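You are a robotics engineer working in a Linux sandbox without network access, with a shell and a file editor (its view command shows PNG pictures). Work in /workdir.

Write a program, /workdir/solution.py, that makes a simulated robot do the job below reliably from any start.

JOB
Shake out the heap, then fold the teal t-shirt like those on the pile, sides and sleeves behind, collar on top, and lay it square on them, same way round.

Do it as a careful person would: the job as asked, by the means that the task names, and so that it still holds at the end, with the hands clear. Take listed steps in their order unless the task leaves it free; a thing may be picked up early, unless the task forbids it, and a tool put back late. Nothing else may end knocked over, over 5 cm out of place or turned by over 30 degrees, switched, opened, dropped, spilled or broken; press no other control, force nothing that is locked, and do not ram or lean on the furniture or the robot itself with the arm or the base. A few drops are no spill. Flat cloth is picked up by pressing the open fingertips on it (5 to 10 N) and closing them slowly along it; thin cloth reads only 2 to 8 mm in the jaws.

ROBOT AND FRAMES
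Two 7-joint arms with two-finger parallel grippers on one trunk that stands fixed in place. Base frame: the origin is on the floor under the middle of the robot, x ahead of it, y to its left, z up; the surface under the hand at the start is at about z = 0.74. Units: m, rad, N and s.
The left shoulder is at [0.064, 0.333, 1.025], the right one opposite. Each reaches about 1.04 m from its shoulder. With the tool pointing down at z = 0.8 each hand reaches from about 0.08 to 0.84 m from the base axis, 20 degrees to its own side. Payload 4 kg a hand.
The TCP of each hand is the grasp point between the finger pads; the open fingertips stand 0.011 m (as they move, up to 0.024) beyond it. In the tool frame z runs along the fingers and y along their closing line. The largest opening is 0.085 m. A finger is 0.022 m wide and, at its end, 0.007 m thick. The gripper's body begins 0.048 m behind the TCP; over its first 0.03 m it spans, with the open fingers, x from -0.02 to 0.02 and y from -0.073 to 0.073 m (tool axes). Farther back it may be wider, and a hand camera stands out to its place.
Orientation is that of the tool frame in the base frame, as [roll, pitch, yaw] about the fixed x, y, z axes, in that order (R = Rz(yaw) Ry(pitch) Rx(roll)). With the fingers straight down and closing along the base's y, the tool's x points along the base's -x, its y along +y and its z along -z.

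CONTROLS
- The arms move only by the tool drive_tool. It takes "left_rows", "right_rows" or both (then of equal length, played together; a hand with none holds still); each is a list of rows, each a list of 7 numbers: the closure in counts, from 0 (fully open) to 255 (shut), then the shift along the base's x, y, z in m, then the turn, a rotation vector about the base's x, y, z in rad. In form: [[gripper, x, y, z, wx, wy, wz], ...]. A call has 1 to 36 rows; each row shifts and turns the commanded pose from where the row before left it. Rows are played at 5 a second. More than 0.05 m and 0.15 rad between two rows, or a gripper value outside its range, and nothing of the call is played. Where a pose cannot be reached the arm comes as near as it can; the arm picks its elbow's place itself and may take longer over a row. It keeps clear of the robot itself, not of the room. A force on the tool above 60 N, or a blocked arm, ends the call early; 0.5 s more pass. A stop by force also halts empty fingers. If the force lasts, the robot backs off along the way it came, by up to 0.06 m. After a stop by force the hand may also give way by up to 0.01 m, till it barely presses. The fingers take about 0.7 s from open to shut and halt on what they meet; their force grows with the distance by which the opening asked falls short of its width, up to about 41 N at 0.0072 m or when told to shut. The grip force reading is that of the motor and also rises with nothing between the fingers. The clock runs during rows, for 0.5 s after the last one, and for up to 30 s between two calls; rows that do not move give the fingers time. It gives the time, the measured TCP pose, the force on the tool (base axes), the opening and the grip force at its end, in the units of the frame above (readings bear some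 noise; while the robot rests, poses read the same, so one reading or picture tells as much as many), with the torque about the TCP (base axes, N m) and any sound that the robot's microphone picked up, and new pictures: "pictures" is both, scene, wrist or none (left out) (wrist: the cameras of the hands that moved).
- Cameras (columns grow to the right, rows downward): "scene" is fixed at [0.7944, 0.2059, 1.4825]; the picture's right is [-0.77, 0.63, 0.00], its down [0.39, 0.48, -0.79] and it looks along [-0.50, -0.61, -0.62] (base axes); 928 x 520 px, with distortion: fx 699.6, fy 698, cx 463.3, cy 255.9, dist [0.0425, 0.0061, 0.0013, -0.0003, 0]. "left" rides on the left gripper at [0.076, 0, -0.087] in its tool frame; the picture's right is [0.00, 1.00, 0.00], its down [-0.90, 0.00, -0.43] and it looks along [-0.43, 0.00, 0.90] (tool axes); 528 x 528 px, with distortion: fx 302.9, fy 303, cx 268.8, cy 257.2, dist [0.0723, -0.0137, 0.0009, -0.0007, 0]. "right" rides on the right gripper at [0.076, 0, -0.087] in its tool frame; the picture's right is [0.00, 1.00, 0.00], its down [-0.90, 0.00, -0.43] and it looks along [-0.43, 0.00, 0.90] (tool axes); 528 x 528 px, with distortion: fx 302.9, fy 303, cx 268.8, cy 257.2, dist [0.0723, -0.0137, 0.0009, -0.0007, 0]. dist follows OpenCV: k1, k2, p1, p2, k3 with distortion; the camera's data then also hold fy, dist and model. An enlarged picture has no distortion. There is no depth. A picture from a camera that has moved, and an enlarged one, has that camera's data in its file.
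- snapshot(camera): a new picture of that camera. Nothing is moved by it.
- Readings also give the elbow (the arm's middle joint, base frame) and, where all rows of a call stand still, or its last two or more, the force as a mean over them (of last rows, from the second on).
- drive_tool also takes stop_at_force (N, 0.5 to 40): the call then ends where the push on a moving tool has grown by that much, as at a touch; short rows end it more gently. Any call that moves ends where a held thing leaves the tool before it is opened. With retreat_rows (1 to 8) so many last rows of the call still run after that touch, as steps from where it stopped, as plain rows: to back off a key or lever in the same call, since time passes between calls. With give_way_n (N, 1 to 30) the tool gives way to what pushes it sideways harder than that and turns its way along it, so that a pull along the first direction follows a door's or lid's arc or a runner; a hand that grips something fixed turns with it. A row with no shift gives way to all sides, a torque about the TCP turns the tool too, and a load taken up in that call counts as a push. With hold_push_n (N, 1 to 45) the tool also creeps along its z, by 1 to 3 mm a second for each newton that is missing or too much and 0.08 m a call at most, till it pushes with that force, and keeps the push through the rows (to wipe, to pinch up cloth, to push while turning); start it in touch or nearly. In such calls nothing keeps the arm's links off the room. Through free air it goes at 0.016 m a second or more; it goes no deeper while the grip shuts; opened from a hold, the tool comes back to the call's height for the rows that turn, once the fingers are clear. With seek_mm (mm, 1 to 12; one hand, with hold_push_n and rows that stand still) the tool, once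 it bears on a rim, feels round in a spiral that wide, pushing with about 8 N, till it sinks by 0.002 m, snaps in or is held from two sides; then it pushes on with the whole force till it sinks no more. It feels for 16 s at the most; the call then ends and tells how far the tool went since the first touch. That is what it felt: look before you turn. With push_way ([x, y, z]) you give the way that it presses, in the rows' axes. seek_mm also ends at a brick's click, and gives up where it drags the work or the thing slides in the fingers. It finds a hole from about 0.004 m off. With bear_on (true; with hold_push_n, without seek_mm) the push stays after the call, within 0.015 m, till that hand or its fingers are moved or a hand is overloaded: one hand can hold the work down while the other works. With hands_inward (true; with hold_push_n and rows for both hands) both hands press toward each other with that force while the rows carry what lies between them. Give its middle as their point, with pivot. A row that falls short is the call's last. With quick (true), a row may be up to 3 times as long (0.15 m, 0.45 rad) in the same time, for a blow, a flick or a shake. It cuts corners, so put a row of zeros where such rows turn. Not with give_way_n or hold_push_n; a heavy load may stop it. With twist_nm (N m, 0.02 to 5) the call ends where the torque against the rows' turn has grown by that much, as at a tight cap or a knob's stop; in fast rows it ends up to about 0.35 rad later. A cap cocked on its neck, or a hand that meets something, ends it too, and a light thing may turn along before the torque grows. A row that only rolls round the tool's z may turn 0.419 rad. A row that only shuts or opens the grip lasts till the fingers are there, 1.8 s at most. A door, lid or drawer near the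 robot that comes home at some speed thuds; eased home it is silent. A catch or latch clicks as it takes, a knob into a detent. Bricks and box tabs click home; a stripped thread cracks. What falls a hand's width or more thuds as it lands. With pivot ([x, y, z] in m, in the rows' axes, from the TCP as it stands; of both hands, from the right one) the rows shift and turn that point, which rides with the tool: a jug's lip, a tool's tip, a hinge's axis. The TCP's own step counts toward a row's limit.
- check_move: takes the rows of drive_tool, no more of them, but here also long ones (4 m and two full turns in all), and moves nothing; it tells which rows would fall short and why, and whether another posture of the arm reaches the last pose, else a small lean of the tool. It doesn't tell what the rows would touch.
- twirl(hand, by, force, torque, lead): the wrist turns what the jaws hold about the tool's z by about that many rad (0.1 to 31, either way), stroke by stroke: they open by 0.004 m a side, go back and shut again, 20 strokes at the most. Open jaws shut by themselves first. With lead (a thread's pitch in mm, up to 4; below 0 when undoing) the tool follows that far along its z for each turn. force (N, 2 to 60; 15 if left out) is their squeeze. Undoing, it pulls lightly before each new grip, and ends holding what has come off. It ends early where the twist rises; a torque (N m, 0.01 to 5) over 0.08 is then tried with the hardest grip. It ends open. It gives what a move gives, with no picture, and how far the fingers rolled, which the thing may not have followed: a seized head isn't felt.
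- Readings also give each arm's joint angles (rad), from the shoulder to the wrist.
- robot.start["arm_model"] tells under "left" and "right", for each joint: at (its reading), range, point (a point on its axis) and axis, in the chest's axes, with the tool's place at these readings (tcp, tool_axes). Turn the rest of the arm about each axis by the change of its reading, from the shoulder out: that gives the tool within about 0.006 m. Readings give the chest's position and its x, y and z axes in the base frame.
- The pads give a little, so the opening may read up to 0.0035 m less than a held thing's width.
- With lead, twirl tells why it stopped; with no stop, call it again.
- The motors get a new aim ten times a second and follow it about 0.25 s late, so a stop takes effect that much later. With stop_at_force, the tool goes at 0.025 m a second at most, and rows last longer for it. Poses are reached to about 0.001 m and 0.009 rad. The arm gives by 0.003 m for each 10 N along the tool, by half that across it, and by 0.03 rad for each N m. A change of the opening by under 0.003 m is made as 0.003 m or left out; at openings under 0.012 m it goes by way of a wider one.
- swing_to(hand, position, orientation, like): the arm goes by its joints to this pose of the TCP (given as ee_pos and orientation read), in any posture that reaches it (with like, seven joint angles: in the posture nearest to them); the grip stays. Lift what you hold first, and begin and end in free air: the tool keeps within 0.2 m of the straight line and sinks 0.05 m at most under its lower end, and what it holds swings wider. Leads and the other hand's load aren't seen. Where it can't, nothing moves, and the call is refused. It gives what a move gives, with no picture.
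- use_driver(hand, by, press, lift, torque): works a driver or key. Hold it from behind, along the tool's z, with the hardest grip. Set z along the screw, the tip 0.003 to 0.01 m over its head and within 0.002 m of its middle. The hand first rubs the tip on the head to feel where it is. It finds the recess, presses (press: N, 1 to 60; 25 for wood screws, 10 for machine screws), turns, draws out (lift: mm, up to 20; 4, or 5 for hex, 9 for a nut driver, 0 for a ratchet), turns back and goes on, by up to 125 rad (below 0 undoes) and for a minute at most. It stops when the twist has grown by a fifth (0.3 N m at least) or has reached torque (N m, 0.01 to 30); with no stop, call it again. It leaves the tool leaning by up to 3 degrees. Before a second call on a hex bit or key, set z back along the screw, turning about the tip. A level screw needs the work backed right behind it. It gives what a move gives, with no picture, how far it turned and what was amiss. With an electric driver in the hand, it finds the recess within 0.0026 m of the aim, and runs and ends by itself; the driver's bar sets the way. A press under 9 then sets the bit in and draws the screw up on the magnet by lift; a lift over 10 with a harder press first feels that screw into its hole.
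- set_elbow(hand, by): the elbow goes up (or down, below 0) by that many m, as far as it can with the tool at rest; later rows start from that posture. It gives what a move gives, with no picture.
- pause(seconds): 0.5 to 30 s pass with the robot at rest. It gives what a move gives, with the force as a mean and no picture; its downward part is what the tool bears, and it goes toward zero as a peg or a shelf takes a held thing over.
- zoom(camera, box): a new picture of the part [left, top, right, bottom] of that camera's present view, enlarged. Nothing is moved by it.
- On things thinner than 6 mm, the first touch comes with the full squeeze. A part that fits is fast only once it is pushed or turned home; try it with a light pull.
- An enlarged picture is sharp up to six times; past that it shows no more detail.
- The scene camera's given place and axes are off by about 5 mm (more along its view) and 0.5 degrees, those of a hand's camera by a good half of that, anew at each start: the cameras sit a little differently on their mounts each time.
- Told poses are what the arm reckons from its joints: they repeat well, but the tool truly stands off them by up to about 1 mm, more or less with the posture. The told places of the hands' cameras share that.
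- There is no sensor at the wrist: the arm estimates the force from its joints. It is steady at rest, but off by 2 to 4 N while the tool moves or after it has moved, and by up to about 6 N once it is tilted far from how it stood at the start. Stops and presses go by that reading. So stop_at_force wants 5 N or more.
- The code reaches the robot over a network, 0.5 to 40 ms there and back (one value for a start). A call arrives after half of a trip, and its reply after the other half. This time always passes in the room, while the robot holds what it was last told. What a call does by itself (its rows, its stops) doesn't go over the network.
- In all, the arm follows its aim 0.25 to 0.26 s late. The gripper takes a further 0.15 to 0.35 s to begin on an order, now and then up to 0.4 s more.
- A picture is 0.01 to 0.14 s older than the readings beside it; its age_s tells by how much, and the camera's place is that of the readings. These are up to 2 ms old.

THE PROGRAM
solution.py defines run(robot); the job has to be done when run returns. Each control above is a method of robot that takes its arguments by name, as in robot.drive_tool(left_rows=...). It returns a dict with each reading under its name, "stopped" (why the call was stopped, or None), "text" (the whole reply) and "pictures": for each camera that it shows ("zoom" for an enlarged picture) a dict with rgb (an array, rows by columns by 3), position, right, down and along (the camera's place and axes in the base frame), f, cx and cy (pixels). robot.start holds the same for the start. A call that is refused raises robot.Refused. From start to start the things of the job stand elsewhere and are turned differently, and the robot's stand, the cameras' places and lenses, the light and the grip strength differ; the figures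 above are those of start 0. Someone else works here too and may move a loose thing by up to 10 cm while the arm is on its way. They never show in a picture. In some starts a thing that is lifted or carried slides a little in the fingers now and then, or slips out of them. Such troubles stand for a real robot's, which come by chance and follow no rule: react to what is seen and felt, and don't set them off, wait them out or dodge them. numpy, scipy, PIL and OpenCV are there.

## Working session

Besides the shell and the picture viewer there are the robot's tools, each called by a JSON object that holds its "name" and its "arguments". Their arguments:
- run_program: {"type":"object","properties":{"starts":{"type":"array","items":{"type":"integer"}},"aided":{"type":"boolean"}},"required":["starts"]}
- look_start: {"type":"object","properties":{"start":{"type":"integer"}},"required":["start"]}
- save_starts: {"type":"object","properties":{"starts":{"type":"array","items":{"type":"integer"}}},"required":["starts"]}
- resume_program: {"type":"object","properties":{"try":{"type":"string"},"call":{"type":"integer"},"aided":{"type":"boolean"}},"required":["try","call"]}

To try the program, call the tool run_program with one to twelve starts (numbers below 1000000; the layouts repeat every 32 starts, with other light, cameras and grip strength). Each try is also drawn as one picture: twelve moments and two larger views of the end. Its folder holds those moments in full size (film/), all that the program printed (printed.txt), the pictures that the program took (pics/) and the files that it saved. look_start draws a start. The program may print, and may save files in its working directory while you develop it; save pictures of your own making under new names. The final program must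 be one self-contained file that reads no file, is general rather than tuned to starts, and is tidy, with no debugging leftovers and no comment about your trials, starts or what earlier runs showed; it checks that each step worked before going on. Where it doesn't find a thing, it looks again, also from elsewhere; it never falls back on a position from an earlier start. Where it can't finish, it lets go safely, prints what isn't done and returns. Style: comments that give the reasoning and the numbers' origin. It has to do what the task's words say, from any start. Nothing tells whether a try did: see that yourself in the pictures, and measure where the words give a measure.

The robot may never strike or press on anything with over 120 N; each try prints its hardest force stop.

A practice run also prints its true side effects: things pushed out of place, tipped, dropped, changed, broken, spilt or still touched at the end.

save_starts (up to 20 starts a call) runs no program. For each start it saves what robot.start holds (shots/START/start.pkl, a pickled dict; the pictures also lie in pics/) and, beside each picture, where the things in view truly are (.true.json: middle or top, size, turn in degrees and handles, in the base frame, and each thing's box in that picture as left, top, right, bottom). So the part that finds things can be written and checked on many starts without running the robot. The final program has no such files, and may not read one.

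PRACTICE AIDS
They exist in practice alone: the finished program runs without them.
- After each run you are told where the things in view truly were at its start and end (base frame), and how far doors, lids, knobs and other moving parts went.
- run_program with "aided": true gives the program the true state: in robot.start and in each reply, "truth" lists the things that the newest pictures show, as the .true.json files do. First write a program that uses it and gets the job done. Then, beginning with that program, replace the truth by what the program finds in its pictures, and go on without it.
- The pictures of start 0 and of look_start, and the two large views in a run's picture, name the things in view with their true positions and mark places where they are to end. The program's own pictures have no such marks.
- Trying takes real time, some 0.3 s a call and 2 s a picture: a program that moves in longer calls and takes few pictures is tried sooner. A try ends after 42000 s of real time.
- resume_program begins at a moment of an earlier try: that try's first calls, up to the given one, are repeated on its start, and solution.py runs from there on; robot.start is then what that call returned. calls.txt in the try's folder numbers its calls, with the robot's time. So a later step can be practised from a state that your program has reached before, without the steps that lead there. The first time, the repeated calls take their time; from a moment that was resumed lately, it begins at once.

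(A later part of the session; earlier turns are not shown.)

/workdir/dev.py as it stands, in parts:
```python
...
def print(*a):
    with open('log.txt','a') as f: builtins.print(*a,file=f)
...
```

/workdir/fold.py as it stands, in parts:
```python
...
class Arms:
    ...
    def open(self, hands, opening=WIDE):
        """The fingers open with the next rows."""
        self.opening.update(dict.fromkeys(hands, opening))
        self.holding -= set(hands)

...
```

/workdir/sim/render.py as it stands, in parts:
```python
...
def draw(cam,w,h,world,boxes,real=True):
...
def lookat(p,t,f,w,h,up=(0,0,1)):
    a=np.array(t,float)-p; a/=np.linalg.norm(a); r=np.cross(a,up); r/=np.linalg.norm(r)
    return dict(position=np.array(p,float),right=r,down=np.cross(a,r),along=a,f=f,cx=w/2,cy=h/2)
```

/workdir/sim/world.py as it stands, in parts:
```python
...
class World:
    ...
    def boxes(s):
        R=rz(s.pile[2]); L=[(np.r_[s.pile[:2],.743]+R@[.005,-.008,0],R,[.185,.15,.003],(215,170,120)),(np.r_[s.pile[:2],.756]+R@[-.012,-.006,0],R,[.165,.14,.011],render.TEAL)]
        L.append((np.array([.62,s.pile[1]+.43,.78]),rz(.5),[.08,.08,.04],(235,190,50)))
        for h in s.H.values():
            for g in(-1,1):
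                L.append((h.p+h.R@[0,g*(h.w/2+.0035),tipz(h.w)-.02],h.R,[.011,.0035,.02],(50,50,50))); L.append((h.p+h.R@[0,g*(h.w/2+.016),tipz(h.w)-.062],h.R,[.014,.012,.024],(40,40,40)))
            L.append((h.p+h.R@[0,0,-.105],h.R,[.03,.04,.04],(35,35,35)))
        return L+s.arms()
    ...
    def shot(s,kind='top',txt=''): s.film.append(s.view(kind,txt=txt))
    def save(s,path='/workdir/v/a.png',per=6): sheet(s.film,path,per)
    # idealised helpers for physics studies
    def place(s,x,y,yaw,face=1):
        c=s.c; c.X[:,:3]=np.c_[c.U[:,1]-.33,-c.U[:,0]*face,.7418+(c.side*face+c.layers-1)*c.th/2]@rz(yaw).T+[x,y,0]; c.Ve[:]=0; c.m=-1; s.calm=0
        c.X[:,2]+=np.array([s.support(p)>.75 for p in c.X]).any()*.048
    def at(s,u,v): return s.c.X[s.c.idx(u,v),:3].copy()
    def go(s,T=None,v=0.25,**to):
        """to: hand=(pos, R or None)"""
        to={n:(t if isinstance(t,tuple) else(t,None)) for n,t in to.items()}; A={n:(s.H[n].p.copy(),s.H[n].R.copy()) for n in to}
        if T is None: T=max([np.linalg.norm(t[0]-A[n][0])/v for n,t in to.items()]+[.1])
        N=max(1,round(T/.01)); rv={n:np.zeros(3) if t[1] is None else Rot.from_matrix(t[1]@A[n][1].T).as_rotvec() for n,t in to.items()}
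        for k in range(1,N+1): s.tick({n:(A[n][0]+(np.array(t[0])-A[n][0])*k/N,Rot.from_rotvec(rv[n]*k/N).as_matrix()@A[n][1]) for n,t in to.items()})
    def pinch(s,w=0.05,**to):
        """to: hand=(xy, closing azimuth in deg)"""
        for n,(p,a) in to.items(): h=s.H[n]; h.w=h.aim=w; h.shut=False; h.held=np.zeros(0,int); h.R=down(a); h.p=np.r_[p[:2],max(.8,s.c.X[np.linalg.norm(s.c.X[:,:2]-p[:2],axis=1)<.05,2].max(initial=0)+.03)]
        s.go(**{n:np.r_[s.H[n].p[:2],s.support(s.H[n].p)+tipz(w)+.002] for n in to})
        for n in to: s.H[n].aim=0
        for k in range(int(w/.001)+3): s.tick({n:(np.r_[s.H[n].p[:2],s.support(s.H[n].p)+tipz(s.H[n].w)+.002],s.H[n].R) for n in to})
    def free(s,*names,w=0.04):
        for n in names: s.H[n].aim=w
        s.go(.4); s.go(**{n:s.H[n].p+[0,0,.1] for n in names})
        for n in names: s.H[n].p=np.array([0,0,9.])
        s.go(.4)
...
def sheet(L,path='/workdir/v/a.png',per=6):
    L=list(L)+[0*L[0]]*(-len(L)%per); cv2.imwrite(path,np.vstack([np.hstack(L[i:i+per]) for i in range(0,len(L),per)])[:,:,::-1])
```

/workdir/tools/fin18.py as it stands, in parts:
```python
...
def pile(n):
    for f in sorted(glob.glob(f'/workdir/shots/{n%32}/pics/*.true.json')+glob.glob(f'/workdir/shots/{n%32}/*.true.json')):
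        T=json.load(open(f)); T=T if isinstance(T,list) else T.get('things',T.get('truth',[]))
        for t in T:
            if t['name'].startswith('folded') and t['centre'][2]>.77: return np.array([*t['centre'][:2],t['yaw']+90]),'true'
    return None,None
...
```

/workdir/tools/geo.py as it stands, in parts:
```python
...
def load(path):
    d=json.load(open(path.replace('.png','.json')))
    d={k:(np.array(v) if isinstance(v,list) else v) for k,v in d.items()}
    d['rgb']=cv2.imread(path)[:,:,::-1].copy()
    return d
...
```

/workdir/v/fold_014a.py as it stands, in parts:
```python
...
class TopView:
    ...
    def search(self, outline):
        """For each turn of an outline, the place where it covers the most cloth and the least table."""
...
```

```bash
cd /workdir/sim; cat cloth.py | head -150; cat t12.py
```

```text
import numpy as np, cv2
from scipy.spatial import Delaunay
from jit import *
# half outline (u right, v up from hem); flag: the edge that starts here is a seam
HALF=[((0,0),0),((.23,0),1),((.23,.378),1),((.278,.357),0),((.36,.49),1),((.222,.607),1),((.085,.64),1),((.072,.657),0),((.04,.643),0),((0,.641),0)]
def outline():
    P=[p for p,_ in HALF]; S=[s for _,s in HALF]
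    return np.array(P+[(-x,y) for x,y in P[-2:0:-1]]),S[:-1]+S[-2::-1]
def mesh(h,layers):
    P,S=outline(); Bp=[];seam=[]
    for i in range(len(P)):
        a,b=P[i],P[(i+1)%len(P)]; n=max(1,round(np.linalg.norm(b-a)/h))
        for k in range(n): Bp.append(a+(b-a)*k/n); seam.append(S[i] or (k==0 and S[i-1]))
    c=(P*1000).astype(np.float32); rng=np.random.default_rng(0)
    G=np.array([(x+h/2*(j%2),y) for j,y in enumerate(np.arange(0,.68,h*.866)) for x in np.arange(-.4,.4,h)])+rng.normal(0,h*.03,2)
    G=np.array([g for g in G if cv2.pointPolygonTest(c,tuple(g*1000),True)>h*550])
    U=np.vstack([Bp,G]); T=Delaunay(U).simplices
    T=np.array([t for t in T if cv2.pointPolygonTest(c,tuple(U[t].mean(0)*1000),True)>0.3]); nb=len(Bp)
    for _ in range(5):
        A=np.zeros_like(U);C=np.zeros(len(U))
        for a,b in((0,1),(1,2),(2,0),(1,0),(2,1),(0,2)): np.add.at(A,T[:,a],U[T[:,b]]); np.add.at(C,T[:,a],1)
        U[nb:]=(A/C[:,None])[nb:]
    side=np.zeros(len(U)); tl=np.ones(len(T))
    if layers==2:
        sh=np.zeros(len(U),bool); sh[:nb]=seam; m=np.arange(len(U)); m[~sh]=len(U)+np.arange((~sh).sum())
        side=np.r_[np.where(sh,0,1),-np.ones((~sh).sum())]; U=np.vstack([U,U[~sh]]); tl=np.r_[tl,-tl]; T=np.vstack([T,m[T]])
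    return U,T.astype(np.int32),side,tl
@jit
def build(X:V,U:V,T:I,n:int,nt:int,head:I,nxt:I,Pv:I,Pt:I,Ps:D,r:float,near:float,cell:float,cap:int):
    for i in range(32768): head[i]=-1
    for i in range(n):
        p=X[i]/cell; k=(int(p.x)&31)+((int(p.y)&31)<<5)+((int(p.z)&31)<<10); nxt[i]=head[k]; head[k]=i
    m=0
    for t in range(nt):
        ia=T[3*t]; ib=T[3*t+1]; ic=T[3*t+2]; a=X[ia]; b=X[ib]; c=X[ic]
        lo=(min(a,b,c)-r)/cell; hi=(max(a,b,c)+r)/cell; mid=(a+b+c)/3; um=(U[ia]+U[ib]+U[ic])/3
        R=sqrt(max(sq(a-mid),sq(b-mid),sq(c-mid)))+r; R=R*R; N=cross(b-a,c-a); N=N/(norm(N)+1e-12)
        ea=cross(N,b-a); ea=ea/(norm(ea)+1e-12); eb=cross(N,c-b); eb=eb/(norm(eb)+1e-12); ec=cross(N,a-c); ec=ec/(norm(ec)+1e-12)
        for z in range(int(lo.z),int(hi.z)+1):
            for y in range(int(lo.y),int(hi.y)+1):
                for x in range(int(lo.x),int(hi.x)+1):
                    i=head[(x&31)+((y&31)<<5)+((z&31)<<10)]
                    while i>=0:
                        p=X[i]
                        if sq(p-mid)<R and sq(U[i]-um)>near*near and i!=ia and i!=ib and i!=ic:
                            d=dot(p-a,N)
                            if abs(d)<r and min(dot(p-a,ea),dot(p-b,eb),dot(p-c,ec))>-0.55*r and m<cap:
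                                Pv[m]=i; Pt[m]=t; Ps[m]=1.0
                                if d<0: Ps[m]=-1.0
                                m+=1
                        i=nxt[i]
    return m
@jit
def near_boxes(X:V,n:int,Bx:V,nb:int,L:I,r:float):
    m=0
    for b in range(nb):
        c=Bx[8*b]; u=Bx[8*b+1]; v=Bx[8*b+2]; w=Bx[8*b+3]; h=Bx[8*b+4]; R=norm(h)+r+Bx[8*b+6].x
        for i in range(n):
            p=X[i]-c
            if sq(p)<R*R:
                q=max(abs(vec(dot(p,u),dot(p,v),dot(p,w)))-h,0.0)
                if norm(q)<r+Bx[8*b+6].x: L[2*m]=i; L[2*m+1]=b; m+=1
    return m
@jit
def sub(X:V,O:V,Ve:V,Ac:V,X0:V,W:D,n:int,E:I,L:D,ne:int,Q:I,K:V,nq:int,T:I,Pv:I,Pt:I,Ps:D,m:int,Bx:V,nb:int,BL:I,mb:int,
        dt:float,drag:float,soft:float,th:float,mu:float,mus:float,lo:float,hi:float,bd:float,count:int,lim:float,M:D):
    for it in range(count):
        if it%2==0:
            for i in range(n): Ac[i]=vec(0,0,0); O[i]=X[i]+bd*Ve[i]
            for q in range(nq):
                a=Q[4*q]; b=Q[4*q+1]; c=Q[4*q+2]; d=Q[4*q+3]; k=K[q]; k0=k.x; k1=k.y; k2=k.z; k3=k.w
                f=k0*O[a]+k1*O[b]+k2*O[c]+k3*O[d]
                Ac[a]-=k0*f; Ac[b]-=k1*f; Ac[c]-=k2*f; Ac[d]-=k3*f
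        g=vec(0,0,-9.81*dt); dd=1-drag*dt
        for i in range(n):
            O[i]=X[i]
            if W[i]>0: X[i]+=dt*(Ve[i]*dd+g+Ac[i]*(dt*W[i]))
            else: X[i]+=dt*Ve[i]
        for e in range(ne):
            a=E[2*e]; b=E[2*e+1]; p=X[a]-X[b]; s=1-L[e]/(norm(p)+1e-9); wa=W[a]; wb=W[b]
            p=p*(max(s,max(s,-1.0)*soft)/(wa+wb+1e-9)); X[a]-=wa*p; X[b]+=wb*p
        for j in range(m):
            i=Pv[j]; t=3*Pt[j]; a=T[t]; b=T[t+1]; c=T[t+2]; A=X[a]; u=X[b]-A; v=X[c]-A; p=X[i]-A
            N=cross(u,v); n2=sq(N)+1e-18; N1=N*(Ps[j]/sqrt(n2)); s=dot(p,N1)
            if s>th: continue
            pn=cross(N,p)/n2; wb=dot(pn,v)*-1; wc=dot(pn,u); wb=wb*-1; wc=wc*-1; wa=1-wb-wc; mn=min(wa,wb,wc)
            if mn<-0.12:
                if s<0: Ps[j]=-Ps[j]
                continue
            wa=max(wa,0); wb=max(wb,0); wc=max(wc,0); f=1/(wa+wb+wc); wa*=f; wb*=f; wc*=f
            den=W[i]+wa*wa*W[a]+wb*wb*W[b]+wc*wc*W[c]
            if den<0.05: continue
            s=min(th-s,0.0003); rel=X[i]-O[i]-wa*(A-O[a])-wb*(X[b]-O[b])-wc*(X[c]-O[c]); vn=dot(rel,N1)
            s=min(s,max(0.00004-vn,0.0)); rel-=N1*vn
            f=(N1*s-rel*min(1.0,mus*s/(norm(rel)+1e-12)))/den
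            X[i]+=f*W[i]; X[a]-=f*(wa*W[a]); X[b]-=f*(wb*W[b]); X[c]-=f*(wc*W[c])
        for b in range(nb): Bx[8*b]+=Bx[8*b+5]*dt
        for j in range(mb):
            i=BL[2*j]; b=8*BL[2*j+1]
            if W[i]==0: continue
            p=X[i]-Bx[b]; u=Bx[b+1]; v=Bx[b+2]; w=Bx[b+3]; h=Bx[b+4]; l=vec(dot(p,u),dot(p,v),dot(p,w))
            o=l-max(min(l,h),-h); s=norm(o); R=Bx[b+6].x
            if s<R:
                if s<1e-9: N1=p/(norm(p)+1e-9)
                else: N1=(o.x*u+o.y*v+o.z*w)/s
                rel=X[i]-O[i]-Bx[b+5]*dt; vn=dot(rel,N1); s=min(R-s,max(0.00006-vn,0.0)); rel-=N1*vn
                X[i]+=N1*s-rel*min(1.0,Bx[b+6].y*s/(norm(rel)+1e-12))
        far=0.0; vm=0.0
        for i in range(n):
            p=X[i]; p2=max(min(p,hi),lo); o=p2-p; s=sq(o)
            if s>0 and W[i]>0:
                rel=p2-O[i]; rel-=o*(dot(rel,o)/s); p=p2-rel*min(1.0,mu*sqrt(s)/(norm(rel)+1e-12)); X[i]=p
            Ve[i]=(p-O[i])/dt; far=max(far,sq(p-X0[i])); vm+=sq(Ve[i])
        M[0]=sqrt(vm/n)
        if far>lim*lim: return -(it+1)
    return count
def v4(a): return np.ascontiguousarray(np.pad(np.asarray(a,float),((0,0),(0,4-np.shape(a)[1]))))
class Cloth:
    def __init__(s,h=0.0115,layers=1,c=0.02,mu=0.6,mus=0.45,drag=2.5,soft=0.03,dt=0.0004):
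        s.h,s.layers,s.mu,s.mus,s.drag,s.soft,s.dt=h,layers,mu,mus,drag,soft,dt
        U,T,side,s.tl=mesh(h,layers); s.U,s.T,s.n,s.side=U,np.ascontiguousarray(T),len(U),side; s.th=0.003 if layers==1 else 0.002
        s.U4=v4(np.c_[U,side*h]); ed={}
        for k,t in enumerate(T):
            for i in range(3): ed.setdefault(tuple(sorted((t[i],t[(i+1)%3]))),[]).append((t[(i+2)%3],s.tl[k]))
        E=np.array(list(ed)); used=[set() for _ in U]; col=[]
        for a,b in E: k=min(set(range(20))-used[a]-used[b]); used[a].add(k); used[b].add(k); col.append(k)
        s.E=np.ascontiguousarray(E[np.argsort(col,kind='stable')],np.int32); s.L=np.linalg.norm(U[s.E[:,0]]-U[s.E[:,1]],axis=1)
        Q=np.array([(*e,o[0][0],o[1][0]) for e,o in ed.items() if len(o)==2 and o[0][1]==o[1][1]]); Q=Q[np.random.default_rng(0).permutation(len(Q))]
        cr=lambda a,b:abs(a[:,0]*b[:,1]-a[:,1]*b[:,0]); cot=lambda a,b:(a*b).sum(1)/cr(a,b); x0,x1,x2,x3=(U[Q[:,i]] for i in range(4))
        c01,c02,c03,c04=cot(x1-x0,x2-x0),cot(x1-x0,x3-x0),cot(x0-x1,x2-x1),cot(x0-x1,x3-x1); A=(cr(x1-x0,x2-x0)+cr(x1-x0,x3-x0))/2
        s.K=np.ascontiguousarray(np.stack([c03+c04,c01+c02,-c01-c03,-c02-c04],1)*np.sqrt(9.81*c**3/(.866*h*h)/np.maximum(A,.6*h*h))[:,None]); s.Q=np.ascontiguousarray(Q,np.int32)
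        s.X=v4(np.c_[U,0.745+side*s.th/2]); s.O=s.X.copy(); s.X0=s.X.copy(); s.Ve=0*s.X; s.Ac=0*s.X; s.W=np.ones(s.n); s.M=np.zeros(1)
        s.head=np.zeros(32768,np.int32); s.nxt=np.zeros(s.n,np.int32); s.cap=120000
        s.Pv=np.zeros(s.cap,np.int32); s.Pt=s.Pv.copy(); s.Ps=np.zeros(s.cap); s.BL=np.zeros(40*s.n,np.int32); s.m=-1; s.age=0
        s.lo=[-9,-9,0.7415]; s.hi=[9,9,9]
    def idx(s,u,v): return int(np.argmin(np.linalg.norm(s.U-[u,v],axis=1)))
    def step(s,t,Bx):
        k=round(t/s.dt); mb=near_boxes(s.X,s.n,Bx,len(Bx),s.BL,0.02)
        while k>0:
            if s.m<0: s.m=build(s.X,s.U4,s.T,s.n,len(s.T),s.head,s.nxt,s.Pv,s.Pt,s.Ps,s.th+0.004,1.25*s.h,0.016,s.cap); s.X0[:]=s.X
            r=sub(s.X,s.O,s.Ve,s.Ac,s.X0,s.W,s.n,s.E,s.L,len(s.L),s.Q,s.K,len(s.Q),s.T,s.Pv,s.Pt,s.Ps,s.m,Bx,len(Bx),s.BL,mb,s.dt,s.drag,s.soft,s.th,s.mu,s.mus,s.lo,s.hi,0.004,k,0.003,s.M)
            if r<0: s.m=-1
            k-=abs(r)
def box(c,R,half,r,mu=0.5,vel=(0,0,0)): return v4([c,R[:,0],R[:,1],R[:,2],half,vel,[r,mu,0],[0,0,0]])
from world import *
from multiprocessing import Pool
A=np.array
def job(a):
    c,layers,extra=a; w=World(wall=-.6,pile=(.43,.2,0),c=c,layers=layers,h=.0115 if layers==1 else .013,mu=.9,mus=.7); w.pile[1]=.9
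    w.place(.6,-.1,-np.pi/2,-1); w.go(.3)
    sg=1 if w.at(.2,.02)[0]>w.at(-.2,.02)[0] else -1
    P=[w.at(sg*.215,.015),w.at(sg*.342,.482)]
    w.pinch(.04,left=(P[0],70),right=(P[1],90)); y=-.35
    U=[w.c.U[w.H[h].held].mean(0) for h in('left','right')]; flat=np.linalg.norm(U[0]-U[1]); d=flat+extra
    to=lambda x,z,**k:w.go(left=A([x,y+d,z+.022]),right=A([x,y,z+.022]),**k)
    to(.8,1.1); to(.8,1.51); w.pile[1]=.2
    for z in(1.41,1.51,1.41,1.51): to(.8,z,T=.2)
    w.go(.5); w.shot('back',str(a)); print(a,'low',(1.51-w.c.X[:,2].min()).round(3),'d',d.round(3),U,flush=True)
    to(.95,1.41); w.go(.5); far,end=.95,.3
    for s,z in((.3,.5),(.73,.215),(1,.05)): to(far+s*(end-far),.74+z)
    w.free('left','right'); w.go(.3); w.shot(); w.shot('side')
    return w.film
if __name__=='__main__':
    with Pool(2) as p: R=p.map(job,[(.024,1,e) for e in(.03,.01,-.01,-.03,-.05,-.07)]+[(.022,2,.02),(.022,2,-.04)],1)
    sheet([cv2.resize(i,(260,260),interpolation=cv2.INTER_AREA) for i in sum(R,[])],per=6)
```

```bash
cd /workdir/sim; cat > t13.py <<'E'
# zigzag onto the pile from an idealised halved shirt; how high does the near-left corner stand?
from world import *
from multiprocessing import Pool
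A=np.array
DEF=dict(c=.024,layers=1,slant=0.,inset=.022,over=.05,dz=0.,stretch=0.,seed=0,fold=-.105,land=0.,speed=.25,dx=0.,lead=0.,tilt=0.,patx=None)
def halved(c,layers,slant,fold,seed):
    f=f'/tmp/half_{c}_{layers}_{slant}_{fold}.npy'
    w=World(wall=-.9,near=.1,pile=(.45,.9,0),c=c,layers=layers,h=.0115 if layers==1 else .013,mu=.9,mus=.7); w.back=2; w.c.hi=[2,9,9]
    if os.path.exists(f): w.c.X[:]=np.load(f); return w
    w.place(.45,-.2,0,1); w.go(.2); v=.405+fold
    P=[w.at(-.205,v-slant),w.at(.205,v+slant)]; P.sort(key=lambda p:-p[1])
    w.pinch(.05,left=(P[0],0),right=(P[1],0)); o={n:w.H[n].p.copy() for n in w.H}
    def to(x,z): w.go(**{n:A([x+o[n][0]-P[0][0]*0-.42,o[n][1],.74+z+.022]) for n in o})
    to(.45,.2); to(.8,.43); to(.8,.37)
    for s,z in((.22,.26),(.6,.17),(.95,.045),(1,.02)): to(.8-s*.45,z)
    w.free('left','right',w=.035); w.go(.5); np.save(f,w.c.X); return w
def job(k):
    o=dict(DEF,**k); w=halved(o['c'],o['layers'],o['slant'],o['fold'],o['seed']); w.calm=0; w.t=0; rng=np.random.default_rng(o['seed'])
    p0=w.at(0,.405)[:2]+rng.normal(0,.002,2); X=w.c.X[:,:3]; m=abs(X[:,1]-p0[1]+.137)<.01; fold=X[m,0].min()-p0[0]
    m=abs(X[:,1]-p0[1]-.137)<.01; foldl=X[m,0].min()-p0[0]
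    holds={'left':fold+o['inset'],'right':min(2*fold+.405-.02,.16)}
    w.pinch(.055,**{n:(np.r_[p0+[x,-.137],0],90) for n,x in holds.items()})
    R0={n:w.H[n].R.copy() for n in holds}
    def follow(L,v=o['speed']):
        for org,y,z in L:
            f=min(1,(z-.76)/.15)
            w.go(v=v,**{n:(np.r_[org+[x-(o['stretch']*f if n=='left' else 0),y],z+.022+(o['dz']*np.clip((z-.83)/.15,0,1) if n=='left' else 0)],
                          Rot.from_rotvec([0,o['tilt']*f*(n=='left'),0]).as_matrix()@R0[n]) for n,x in holds.items()})
    hang=.137+.36-.0275; top=.79; pile=A([p0[0]+.02,p0[1]+.5]); landing=2*.137-.36+.01+o['land']
    follow([(p0,-.117,.89),(p0+[.05,0],-.02,1.07),(p0+[.05,0],landing,top+hang+.04)]); w.pile[:]=[pile[0]+.068,pile[1],0]
    follow([(pile,landing,top+hang+.04)]); w.go(1.)
    cam=lambda e,t,f:render.draw(render.lookat(e,t,f,260,260),260,260,w,w.boxes(),False)
    ims=[cam([pile[0]-1.2,pile[1]-.5,1.3],[pile[0],pile[1]+landing,1.03],560)]
    follow([(pile,landing,top+hang-.02),(pile,.06,top+hang-.11),(pile,.137+o['over'],top+.235)]); w.go(.5)
    ims.append(cam([pile[0]-1.2,pile[1]+.4,1.2],[pile[0],pile[1]+.1,.9],900))
    follow([(pile,.07,top+.18),(pile,-.137+.0575,top+.06),(pile,-.137+.0275,top+.02)]); w.go(.3); w.free('left','right',w=.035); w.go(.5)
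    def report():
        X=w.c.X[:,:3]-[*pile,.783]; m=(X[:,0]<-.03)&(X[:,1]>.05); m2=(X[:,0]>.0)&(X[:,1]>.05)
        ims.append(render.draw(render.lookat([pile[0]+.068,pile[1],2.8],[pile[0]+.068,pile[1],.8],1150,260,260,(1,0,0)),260,260,w,w.boxes(),False)); ims.append(cam([pile[0]-.8,pile[1]+.7,1.15],[pile[0]-.02,pile[1]+.04,.8],900))
        return f'corner {X[m,2].max():.3f} edge {X[m2,2].max():.3f} all {X[:,2].max():.3f} near-left {X[(X[:,1]>.08),0].min():.3f} near-right {X[(X[:,1]<-.08),0].min():.3f} left {X[m,1].max():.3f} {X[m2,1].max():.3f}'
    print(k,f'fold {fold:.3f} {foldl:.3f}',report(),flush=True)
    for i in ims: cv2.putText(i,' '.join(f'{a}{b}' for a,b in k.items()),(2,10),0,.33,(255,0,0),1)
    return ims
if __name__=='__main__':
    L=eval(sys.argv[1])
    with Pool(2) as p: R=p.map(job,L,1)
    sheet(sum(R,[]),sys.argv[2] if len(sys.argv)>2 else '/workdir/v/a.png',per=8)
E
time timeout 570 python t13.py "[dict(slant=0.),dict(slant=.015),dict(slant=0.,layers=2,c=.022),dict(slant=.015,layers=2,c=.022)]"
```

```text
{'slant': 0.0} fold -0.113 -0.103 corner 0.025 edge 0.025 all 0.029 near-left -0.112 near-right -0.117 left 0.151 0.148
{'slant': 0.015} fold -0.100 -0.119 corner 0.024 edge 0.024 all 0.029 near-left -0.123 near-right -0.102 left 0.153 0.149
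{'slant': 0.0, 'layers': 2, 'c': 0.022} fold -0.100 -0.099 corner 0.029 edge 0.031 all 0.037 near-left -0.101 near-right -0.101 left 0.154 0.151
{'slant': 0.015, 'layers': 2, 'c': 0.022} fold -0.094 -0.117 corner 0.030 edge 0.032 all 0.038 near-left -0.123 near-right -0.105 left 0.153 0.147
real	1m22.704s
user	2m38.886s
sys	0m0.159s
```

View /workdir/v/a.png

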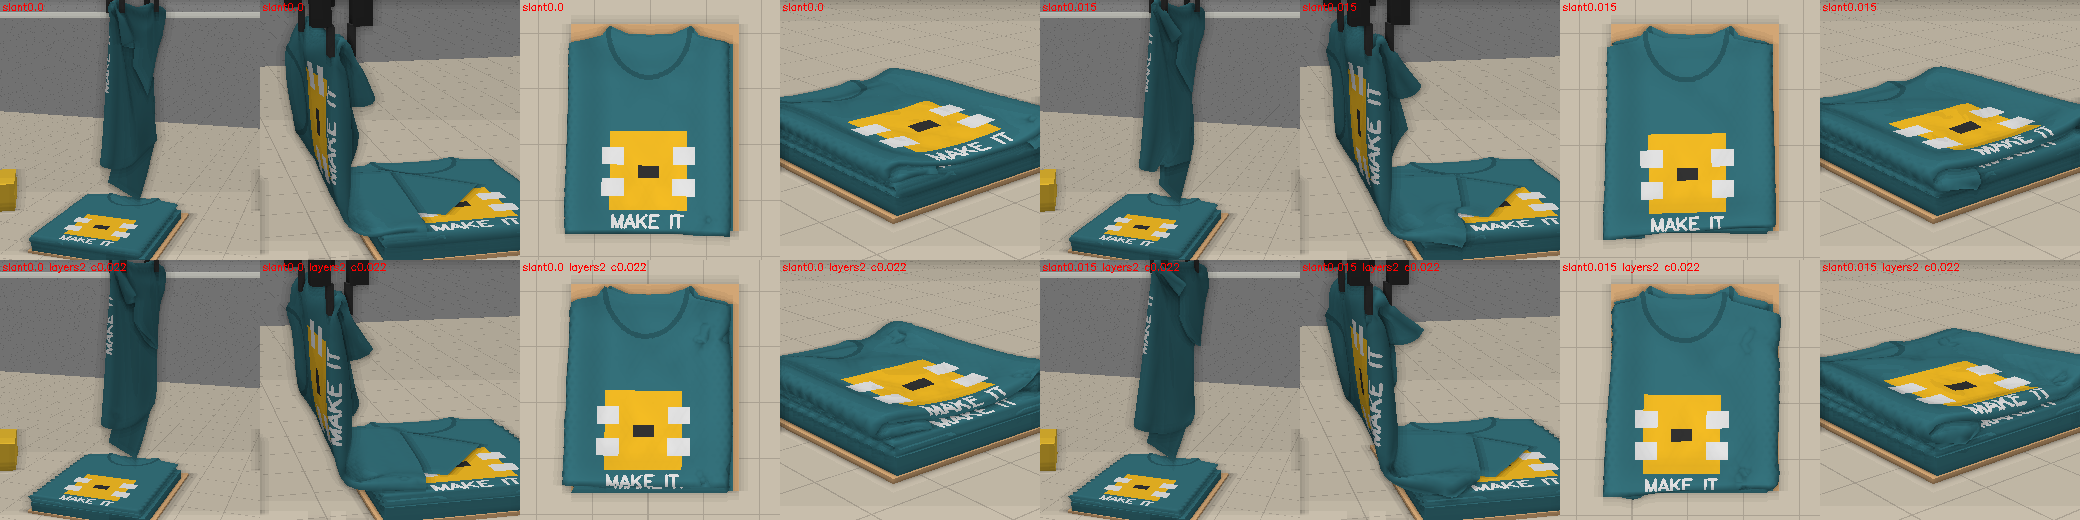

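```bash
cd /workdir; cat > tools/zz.py <<'E'
import cv2,glob,re,sys,numpy as np
rows=[]
for name in sys.argv[1:]:
    d='/workdir/runs/'+name; L=open(d+'/log.txt').read().split('\n')
    i=next(k for k,l in enumerate(L) if l.startswith('on the pile'))
    j=max(k for k in range(i) if L[k].startswith('halved at'))
    C=[(int(l[1:].split()[0]),l.split()[1],l.split()[2]) for l in L[j:i] if l.startswith('#')]
    S=sorted(glob.glob(d+'/pics/*_scene.png'))
    import json,os
    t={float(re.search(r't=([\d.]+)',l).group(1)):l.split()[2] for l in L[j:i] if l.startswith('#') and 'drive' in l}
    ims=[]
    n0=C[0][0]; F=[f for f in S if n0-2<=int(os.path.basename(f)[:3])<=C[-1][0]+6]
    print(name,C[0],C[-1],[os.path.basename(f)[:3] for f in F])
    for f in F[:16]:
        im=cv2.imread(f)[100:,500:]; im=cv2.resize(im,(257,252),interpolation=cv2.INTER_AREA); cv2.putText(im,name[-3:]+' '+os.path.basename(f)[:3],(2,12),0,.45,(0,0,255),1); ims.append(im)
    ims+=[0*ims[0]]*(16-len(ims)); rows+=[np.hstack(ims[:8]),np.hstack(ims[8:])]
cv2.imwrite('/workdir/v/a.png',np.vstack(rows))
E
python tools/zz.py 017_start136 017_start150 017_start147
```

```text
017_start136 (207, 'drive_tool[5]', 'move<pinch<pinch<fold_onto_pile<work_on_table<step') (226, 'snapshot[0]', 'photo<take_photos<look<step') ['209', '210', '211', '212', '213', '214', '215', '216', '218', '219', '220', '221', '222', '223', '224', '230', '232']
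017_start150 (107, 'drive_tool[5]', 'move<pinch<pinch<fold_onto_pile<work_on_table<step') (126, 'snapshot[0]', 'photo<take_photos<look<step') ['105', '110', '111', '112', '113', '114', '115', '116', '117', '119', '120', '121', '122', '123', '124', '125', '131']
017_start147 (157, 'drive_tool[5]', 'move<pinch<pinch<fold_onto_pile<work_on_table<step') (177, 'snapshot[0]', 'photo<take_photos<look<step') ['159', '160', '161', '162', '163', '164', '165', '166', '167', '169', '170', '171', '172', '173', '174', '175', '181', '183']
```

View /workdir/v/a.png

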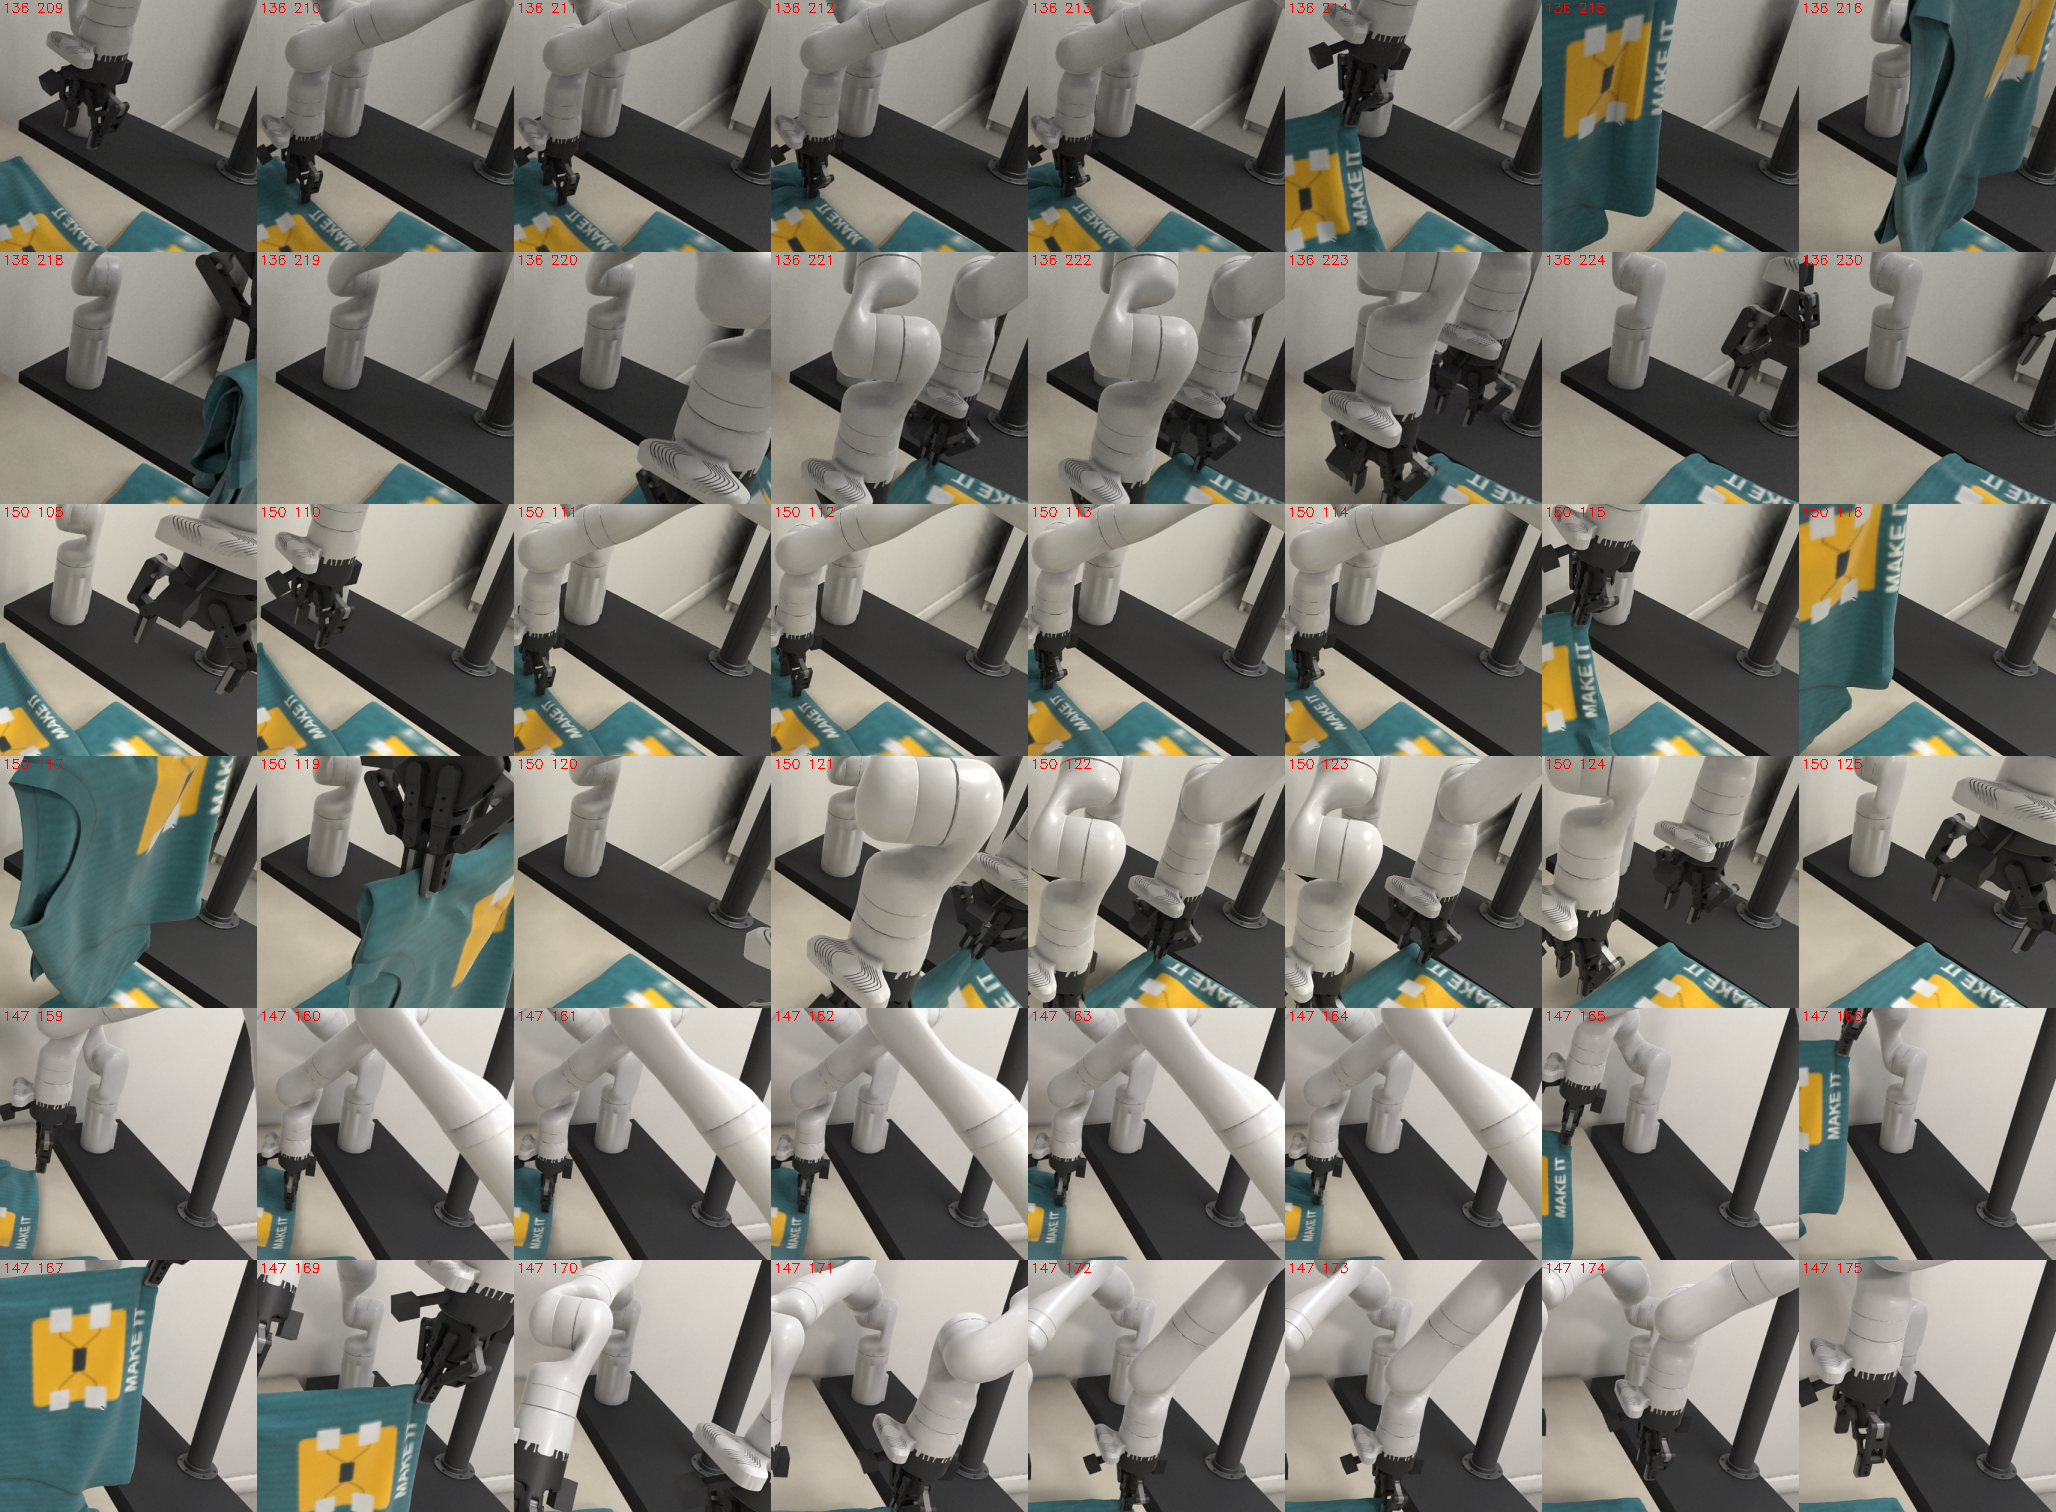

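```bash
cd /workdir; cat > tools/zz2.py <<'E'
import cv2,glob,re,sys,os,pickle,numpy as np
from scipy.spatial.transform import Rotation as Ro
ims=[]
for name in sys.argv[1:]:
    d='/workdir/runs/'+name; L=pickle.load(open(d+'/log.pkl','rb'))
    P=[i for i,x in enumerate(L) if x[0]=='pause' and 'fold_onto_pile' in x[3]][0]
    k=max(i for i in range(P) if 'shut<' in L[i][3])
    def tip(r,h): return np.array(r[h+'_ee_pos'])+Ro.from_euler('xyz',r[h+'_orientation']).apply([0,0,.022])
    def tilt(r,h):
        z=Ro.from_euler('xyz',r[h+'_orientation']).apply([0,0,1]); a=tip(r,'right')-tip(r,'left'); a/=np.linalg.norm(a); b=np.cross([0,0,1],a)
        return '%3.0f/%3.0f'%(np.degrees(np.arcsin(z@a)),np.degrees(np.arcsin(z@b)))
    print(name[4:], 'w',L[k][2]['left_width'],L[k][2]['right_width'])
    for i in (k,P-3,P-2,P,P+1,P+2,P+4):
        r=L[i][2]; s=tip(r,'right')-tip(r,'left'); print('    ',i-P,'span %.4f dz %.4f z %.3f'%(np.linalg.norm(s),s[2],tip(r,'left')[2]),tilt(r,'left'),tilt(r,'right'))
    for j in (P+1,P+2):
        f=f'{d}/pics/{j:03d}_scene.png'
        if os.path.exists(f):
            im=cv2.imread(f)[:,330:]; im=cv2.resize(im,(400,348),interpolation=cv2.INTER_AREA); cv2.putText(im,name[-3:]+f' {j}',(2,14),0,.55,(0,0,255),2); ims.append(im)
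ims+=[0*ims[0]]*(-len(ims)%4); cv2.imwrite('/workdir/v/a.png',np.vstack([np.hstack(ims[i:i+4]) for i in range(0,len(ims),4)]))
E
python tools/zz2.py 017_start134 017_start136 017_start150 017_start149 017_start143 017_start147 016_start96 016_start97 016_start99 016_start105
```

```text
start134 w 0.0061 0.0067
     -4 span 0.2377 dz 0.0005 z 0.746   0/ -1   1/  0
     -3 span 0.2381 dz 0.0005 z 0.992   9/ -5  -1/ -1
     -2 span 0.2381 dz -0.0010 z 1.223  13/ -7  18/ 15
     0 span 0.2394 dz 0.0008 z 1.299  11/ -8  22/ 27
     1 span 0.2371 dz 0.0022 z 1.172  13/ -4  17/ 24
     2 span 0.2382 dz -0.0011 z 1.025  14/  4  17/ 33
     4 span 0.2379 dz -0.0018 z 0.811   2/ -1   0/  0
start136 w 0.0068 0.0085
     -4 span 0.2393 dz 0.0010 z 0.746  -0/ -1   0/  0
     -3 span 0.2422 dz 0.0016 z 0.988   8/ -6  -1/ -0
     -2 span 0.2388 dz -0.0005 z 1.223  11/ -9  16/  9
     0 span 0.2398 dz -0.0006 z 1.300   7/-13  23/ 16
     1 span 0.2408 dz 0.0024 z 1.171   8/-11  13/ 12
     2 span 0.2401 dz -0.0021 z 1.026  13/ -6  13/ 16
     4 span 0.2403 dz -0.0002 z 0.810   1/ -1  -0/ -0
start150 w 0.0071 0.0071
     -4 span 0.2438 dz 0.0001 z 0.746   0/ -1   0/  0
     -3 span 0.2438 dz 0.0015 z 0.990   8/ -5  -1/ -0
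     -2 span 0.2417 dz -0.0012 z 1.253  13/-10  19/ 12
     0 span 0.2423 dz 0.0011 z 1.300   8/-12  20/ 16
     1 span 0.2428 dz 0.0002 z 1.173  10/-10  12/ 12
     2 span 0.2431 dz 0.0004 z 1.024  13/ -4  12/ 17
     4 span 0.2443 dz -0.0010 z 0.810   1/ -1   0/  0
start149 w 0.0065 0.0068
     -4 span 0.2353 dz 0.0008 z 0.746   0/ -1   0/  1
     -3 span 0.2361 dz 0.0033 z 0.987   8/ -5  -1/ -0
     -2 span 0.2352 dz -0.0011 z 1.223  12/ -8  15/ 11
     0 span 0.2354 dz -0.0000 z 1.300   9/-11  21/ 20
     1 span 0.2348 dz -0.0004 z 1.173  11/ -8  14/ 16
     2 span 0.2367 dz 0.0007 z 1.025  14/ -1  14/ 22
     4 span 0.2355 dz -0.0000 z 0.810   1/ -1   0/ -0
start143 w 0.0039 0.0066
     -4 span 0.2410 dz 0.0005 z 0.746   0/ -0   0/  0
     -3 span 0.2443 dz 0.0027 z 0.991   8/ -5  -1/ -0
     -2 span 0.2408 dz -0.0004 z 1.223  12/ -7  15/ 13
     0 span 0.2416 dz -0.0007 z 1.301  11/ -9  18/ 25
     1 span 0.2405 dz 0.0009 z 1.171  13/ -5  13/ 21
     2 span 0.2419 dz -0.0004 z 1.025  13/  5  13/ 29
     4 span 0.2418 dz 0.0007 z 0.810   1/ -1  -0/  0
start147 w 0.004 0.008
     -4 span 0.2486 dz 0.0023 z 0.744  -0/ -0   0/  1
     -3 span 0.2504 dz 0.0001 z 0.990  10/ -4  -0/ -1
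     -2 span 0.2482 dz -0.0013 z 1.223  13/ -6  17/ 17
     0 span 0.2490 dz 0.0007 z 1.300  13/ -8  23/ 29
     1 span 0.2495 dz -0.0001 z 1.172  14/ -3  18/ 28
     2 span 0.2487 dz -0.0003 z 1.025  13/  6  18/ 37
     4 span 0.2490 dz -0.0011 z 0.811   1/ -1   0/ -0
start96 w 0.0064 0.0064
     -3 span 0.2398 dz -0.0001 z 0.746   1/ -0   0/  0
     -3 span 0.2398 dz -0.0001 z 0.746   1/ -0   0/  0
     -2 span 0.2407 dz 0.0018 z 1.100  11/ -7   4/  3
     0 span 0.2399 dz 0.0012 z 1.299  10/ -9  15/ 22
     1 span 0.2409 dz -0.0010 z 1.026  14/  3  11/ 24
     2 span 0.2414 dz 0.0004 z 0.810   1/ -1  -0/  0
     4 span 0.2406 dz -0.0004 z 0.911   1/ -1   0/ -0
start97 w 0.0048 0.007
     -3 span 0.2472 dz -0.0000 z 0.746   1/ -0   0/ -0
     -3 span 0.2472 dz -0.0000 z 0.746   1/ -0   0/ -0
     -2 span 0.2482 dz 0.0045 z 1.097  10/ -7   4/  3
     0 span 0.2494 dz -0.0001 z 1.299   8/-13  24/ 15
     1 span 0.2485 dz 0.0017 z 1.025  12/ -6  14/ 16
     2 span 0.2473 dz -0.0020 z 0.811   1/ -1   1/  0
     4 span 0.2479 dz -0.0002 z 0.910   1/ -1  -0/ -0
start99 w 0.0073 0.0069
     -3 span 0.2467 dz -0.0002 z 0.747   0/ -0   1/  0
     -3 span 0.2467 dz -0.0002 z 0.747   0/ -0   1/  0
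     -2 span 0.2472 dz -0.0011 z 1.102  13/ -6   9/  7
     0 span 0.2482 dz 0.0015 z 1.299  11/-10  24/ 26
     1 span 0.2461 dz 0.0009 z 1.026  13/  5  19/ 33
     2 span 0.2457 dz -0.0010 z 0.810   1/ -1   0/  0
     4 span 0.2482 dz -0.0001 z 0.910   1/ -2   0/ -0
start105 w 0.0035 0.008
     -3 span 0.2397 dz 0.0016 z 0.746   0/ -0   0/  0
     -3 span 0.2397 dz 0.0016 z 0.746   0/ -0   0/  0
     -2 span 0.2378 dz -0.0016 z 1.103  13/ -3  12/ 14
     0 span 0.2390 dz -0.0007 z 1.300  15/ -8  32/ 34
     1 span 0.2380 dz 0.0002 z 1.025  11/  8  28/ 48
     2 span 0.2406 dz -0.0004 z 0.810   2/ -1   6/  6
     4 span 0.2394 dz -0.0009 z 0.910   1/ -1   9/  9
```

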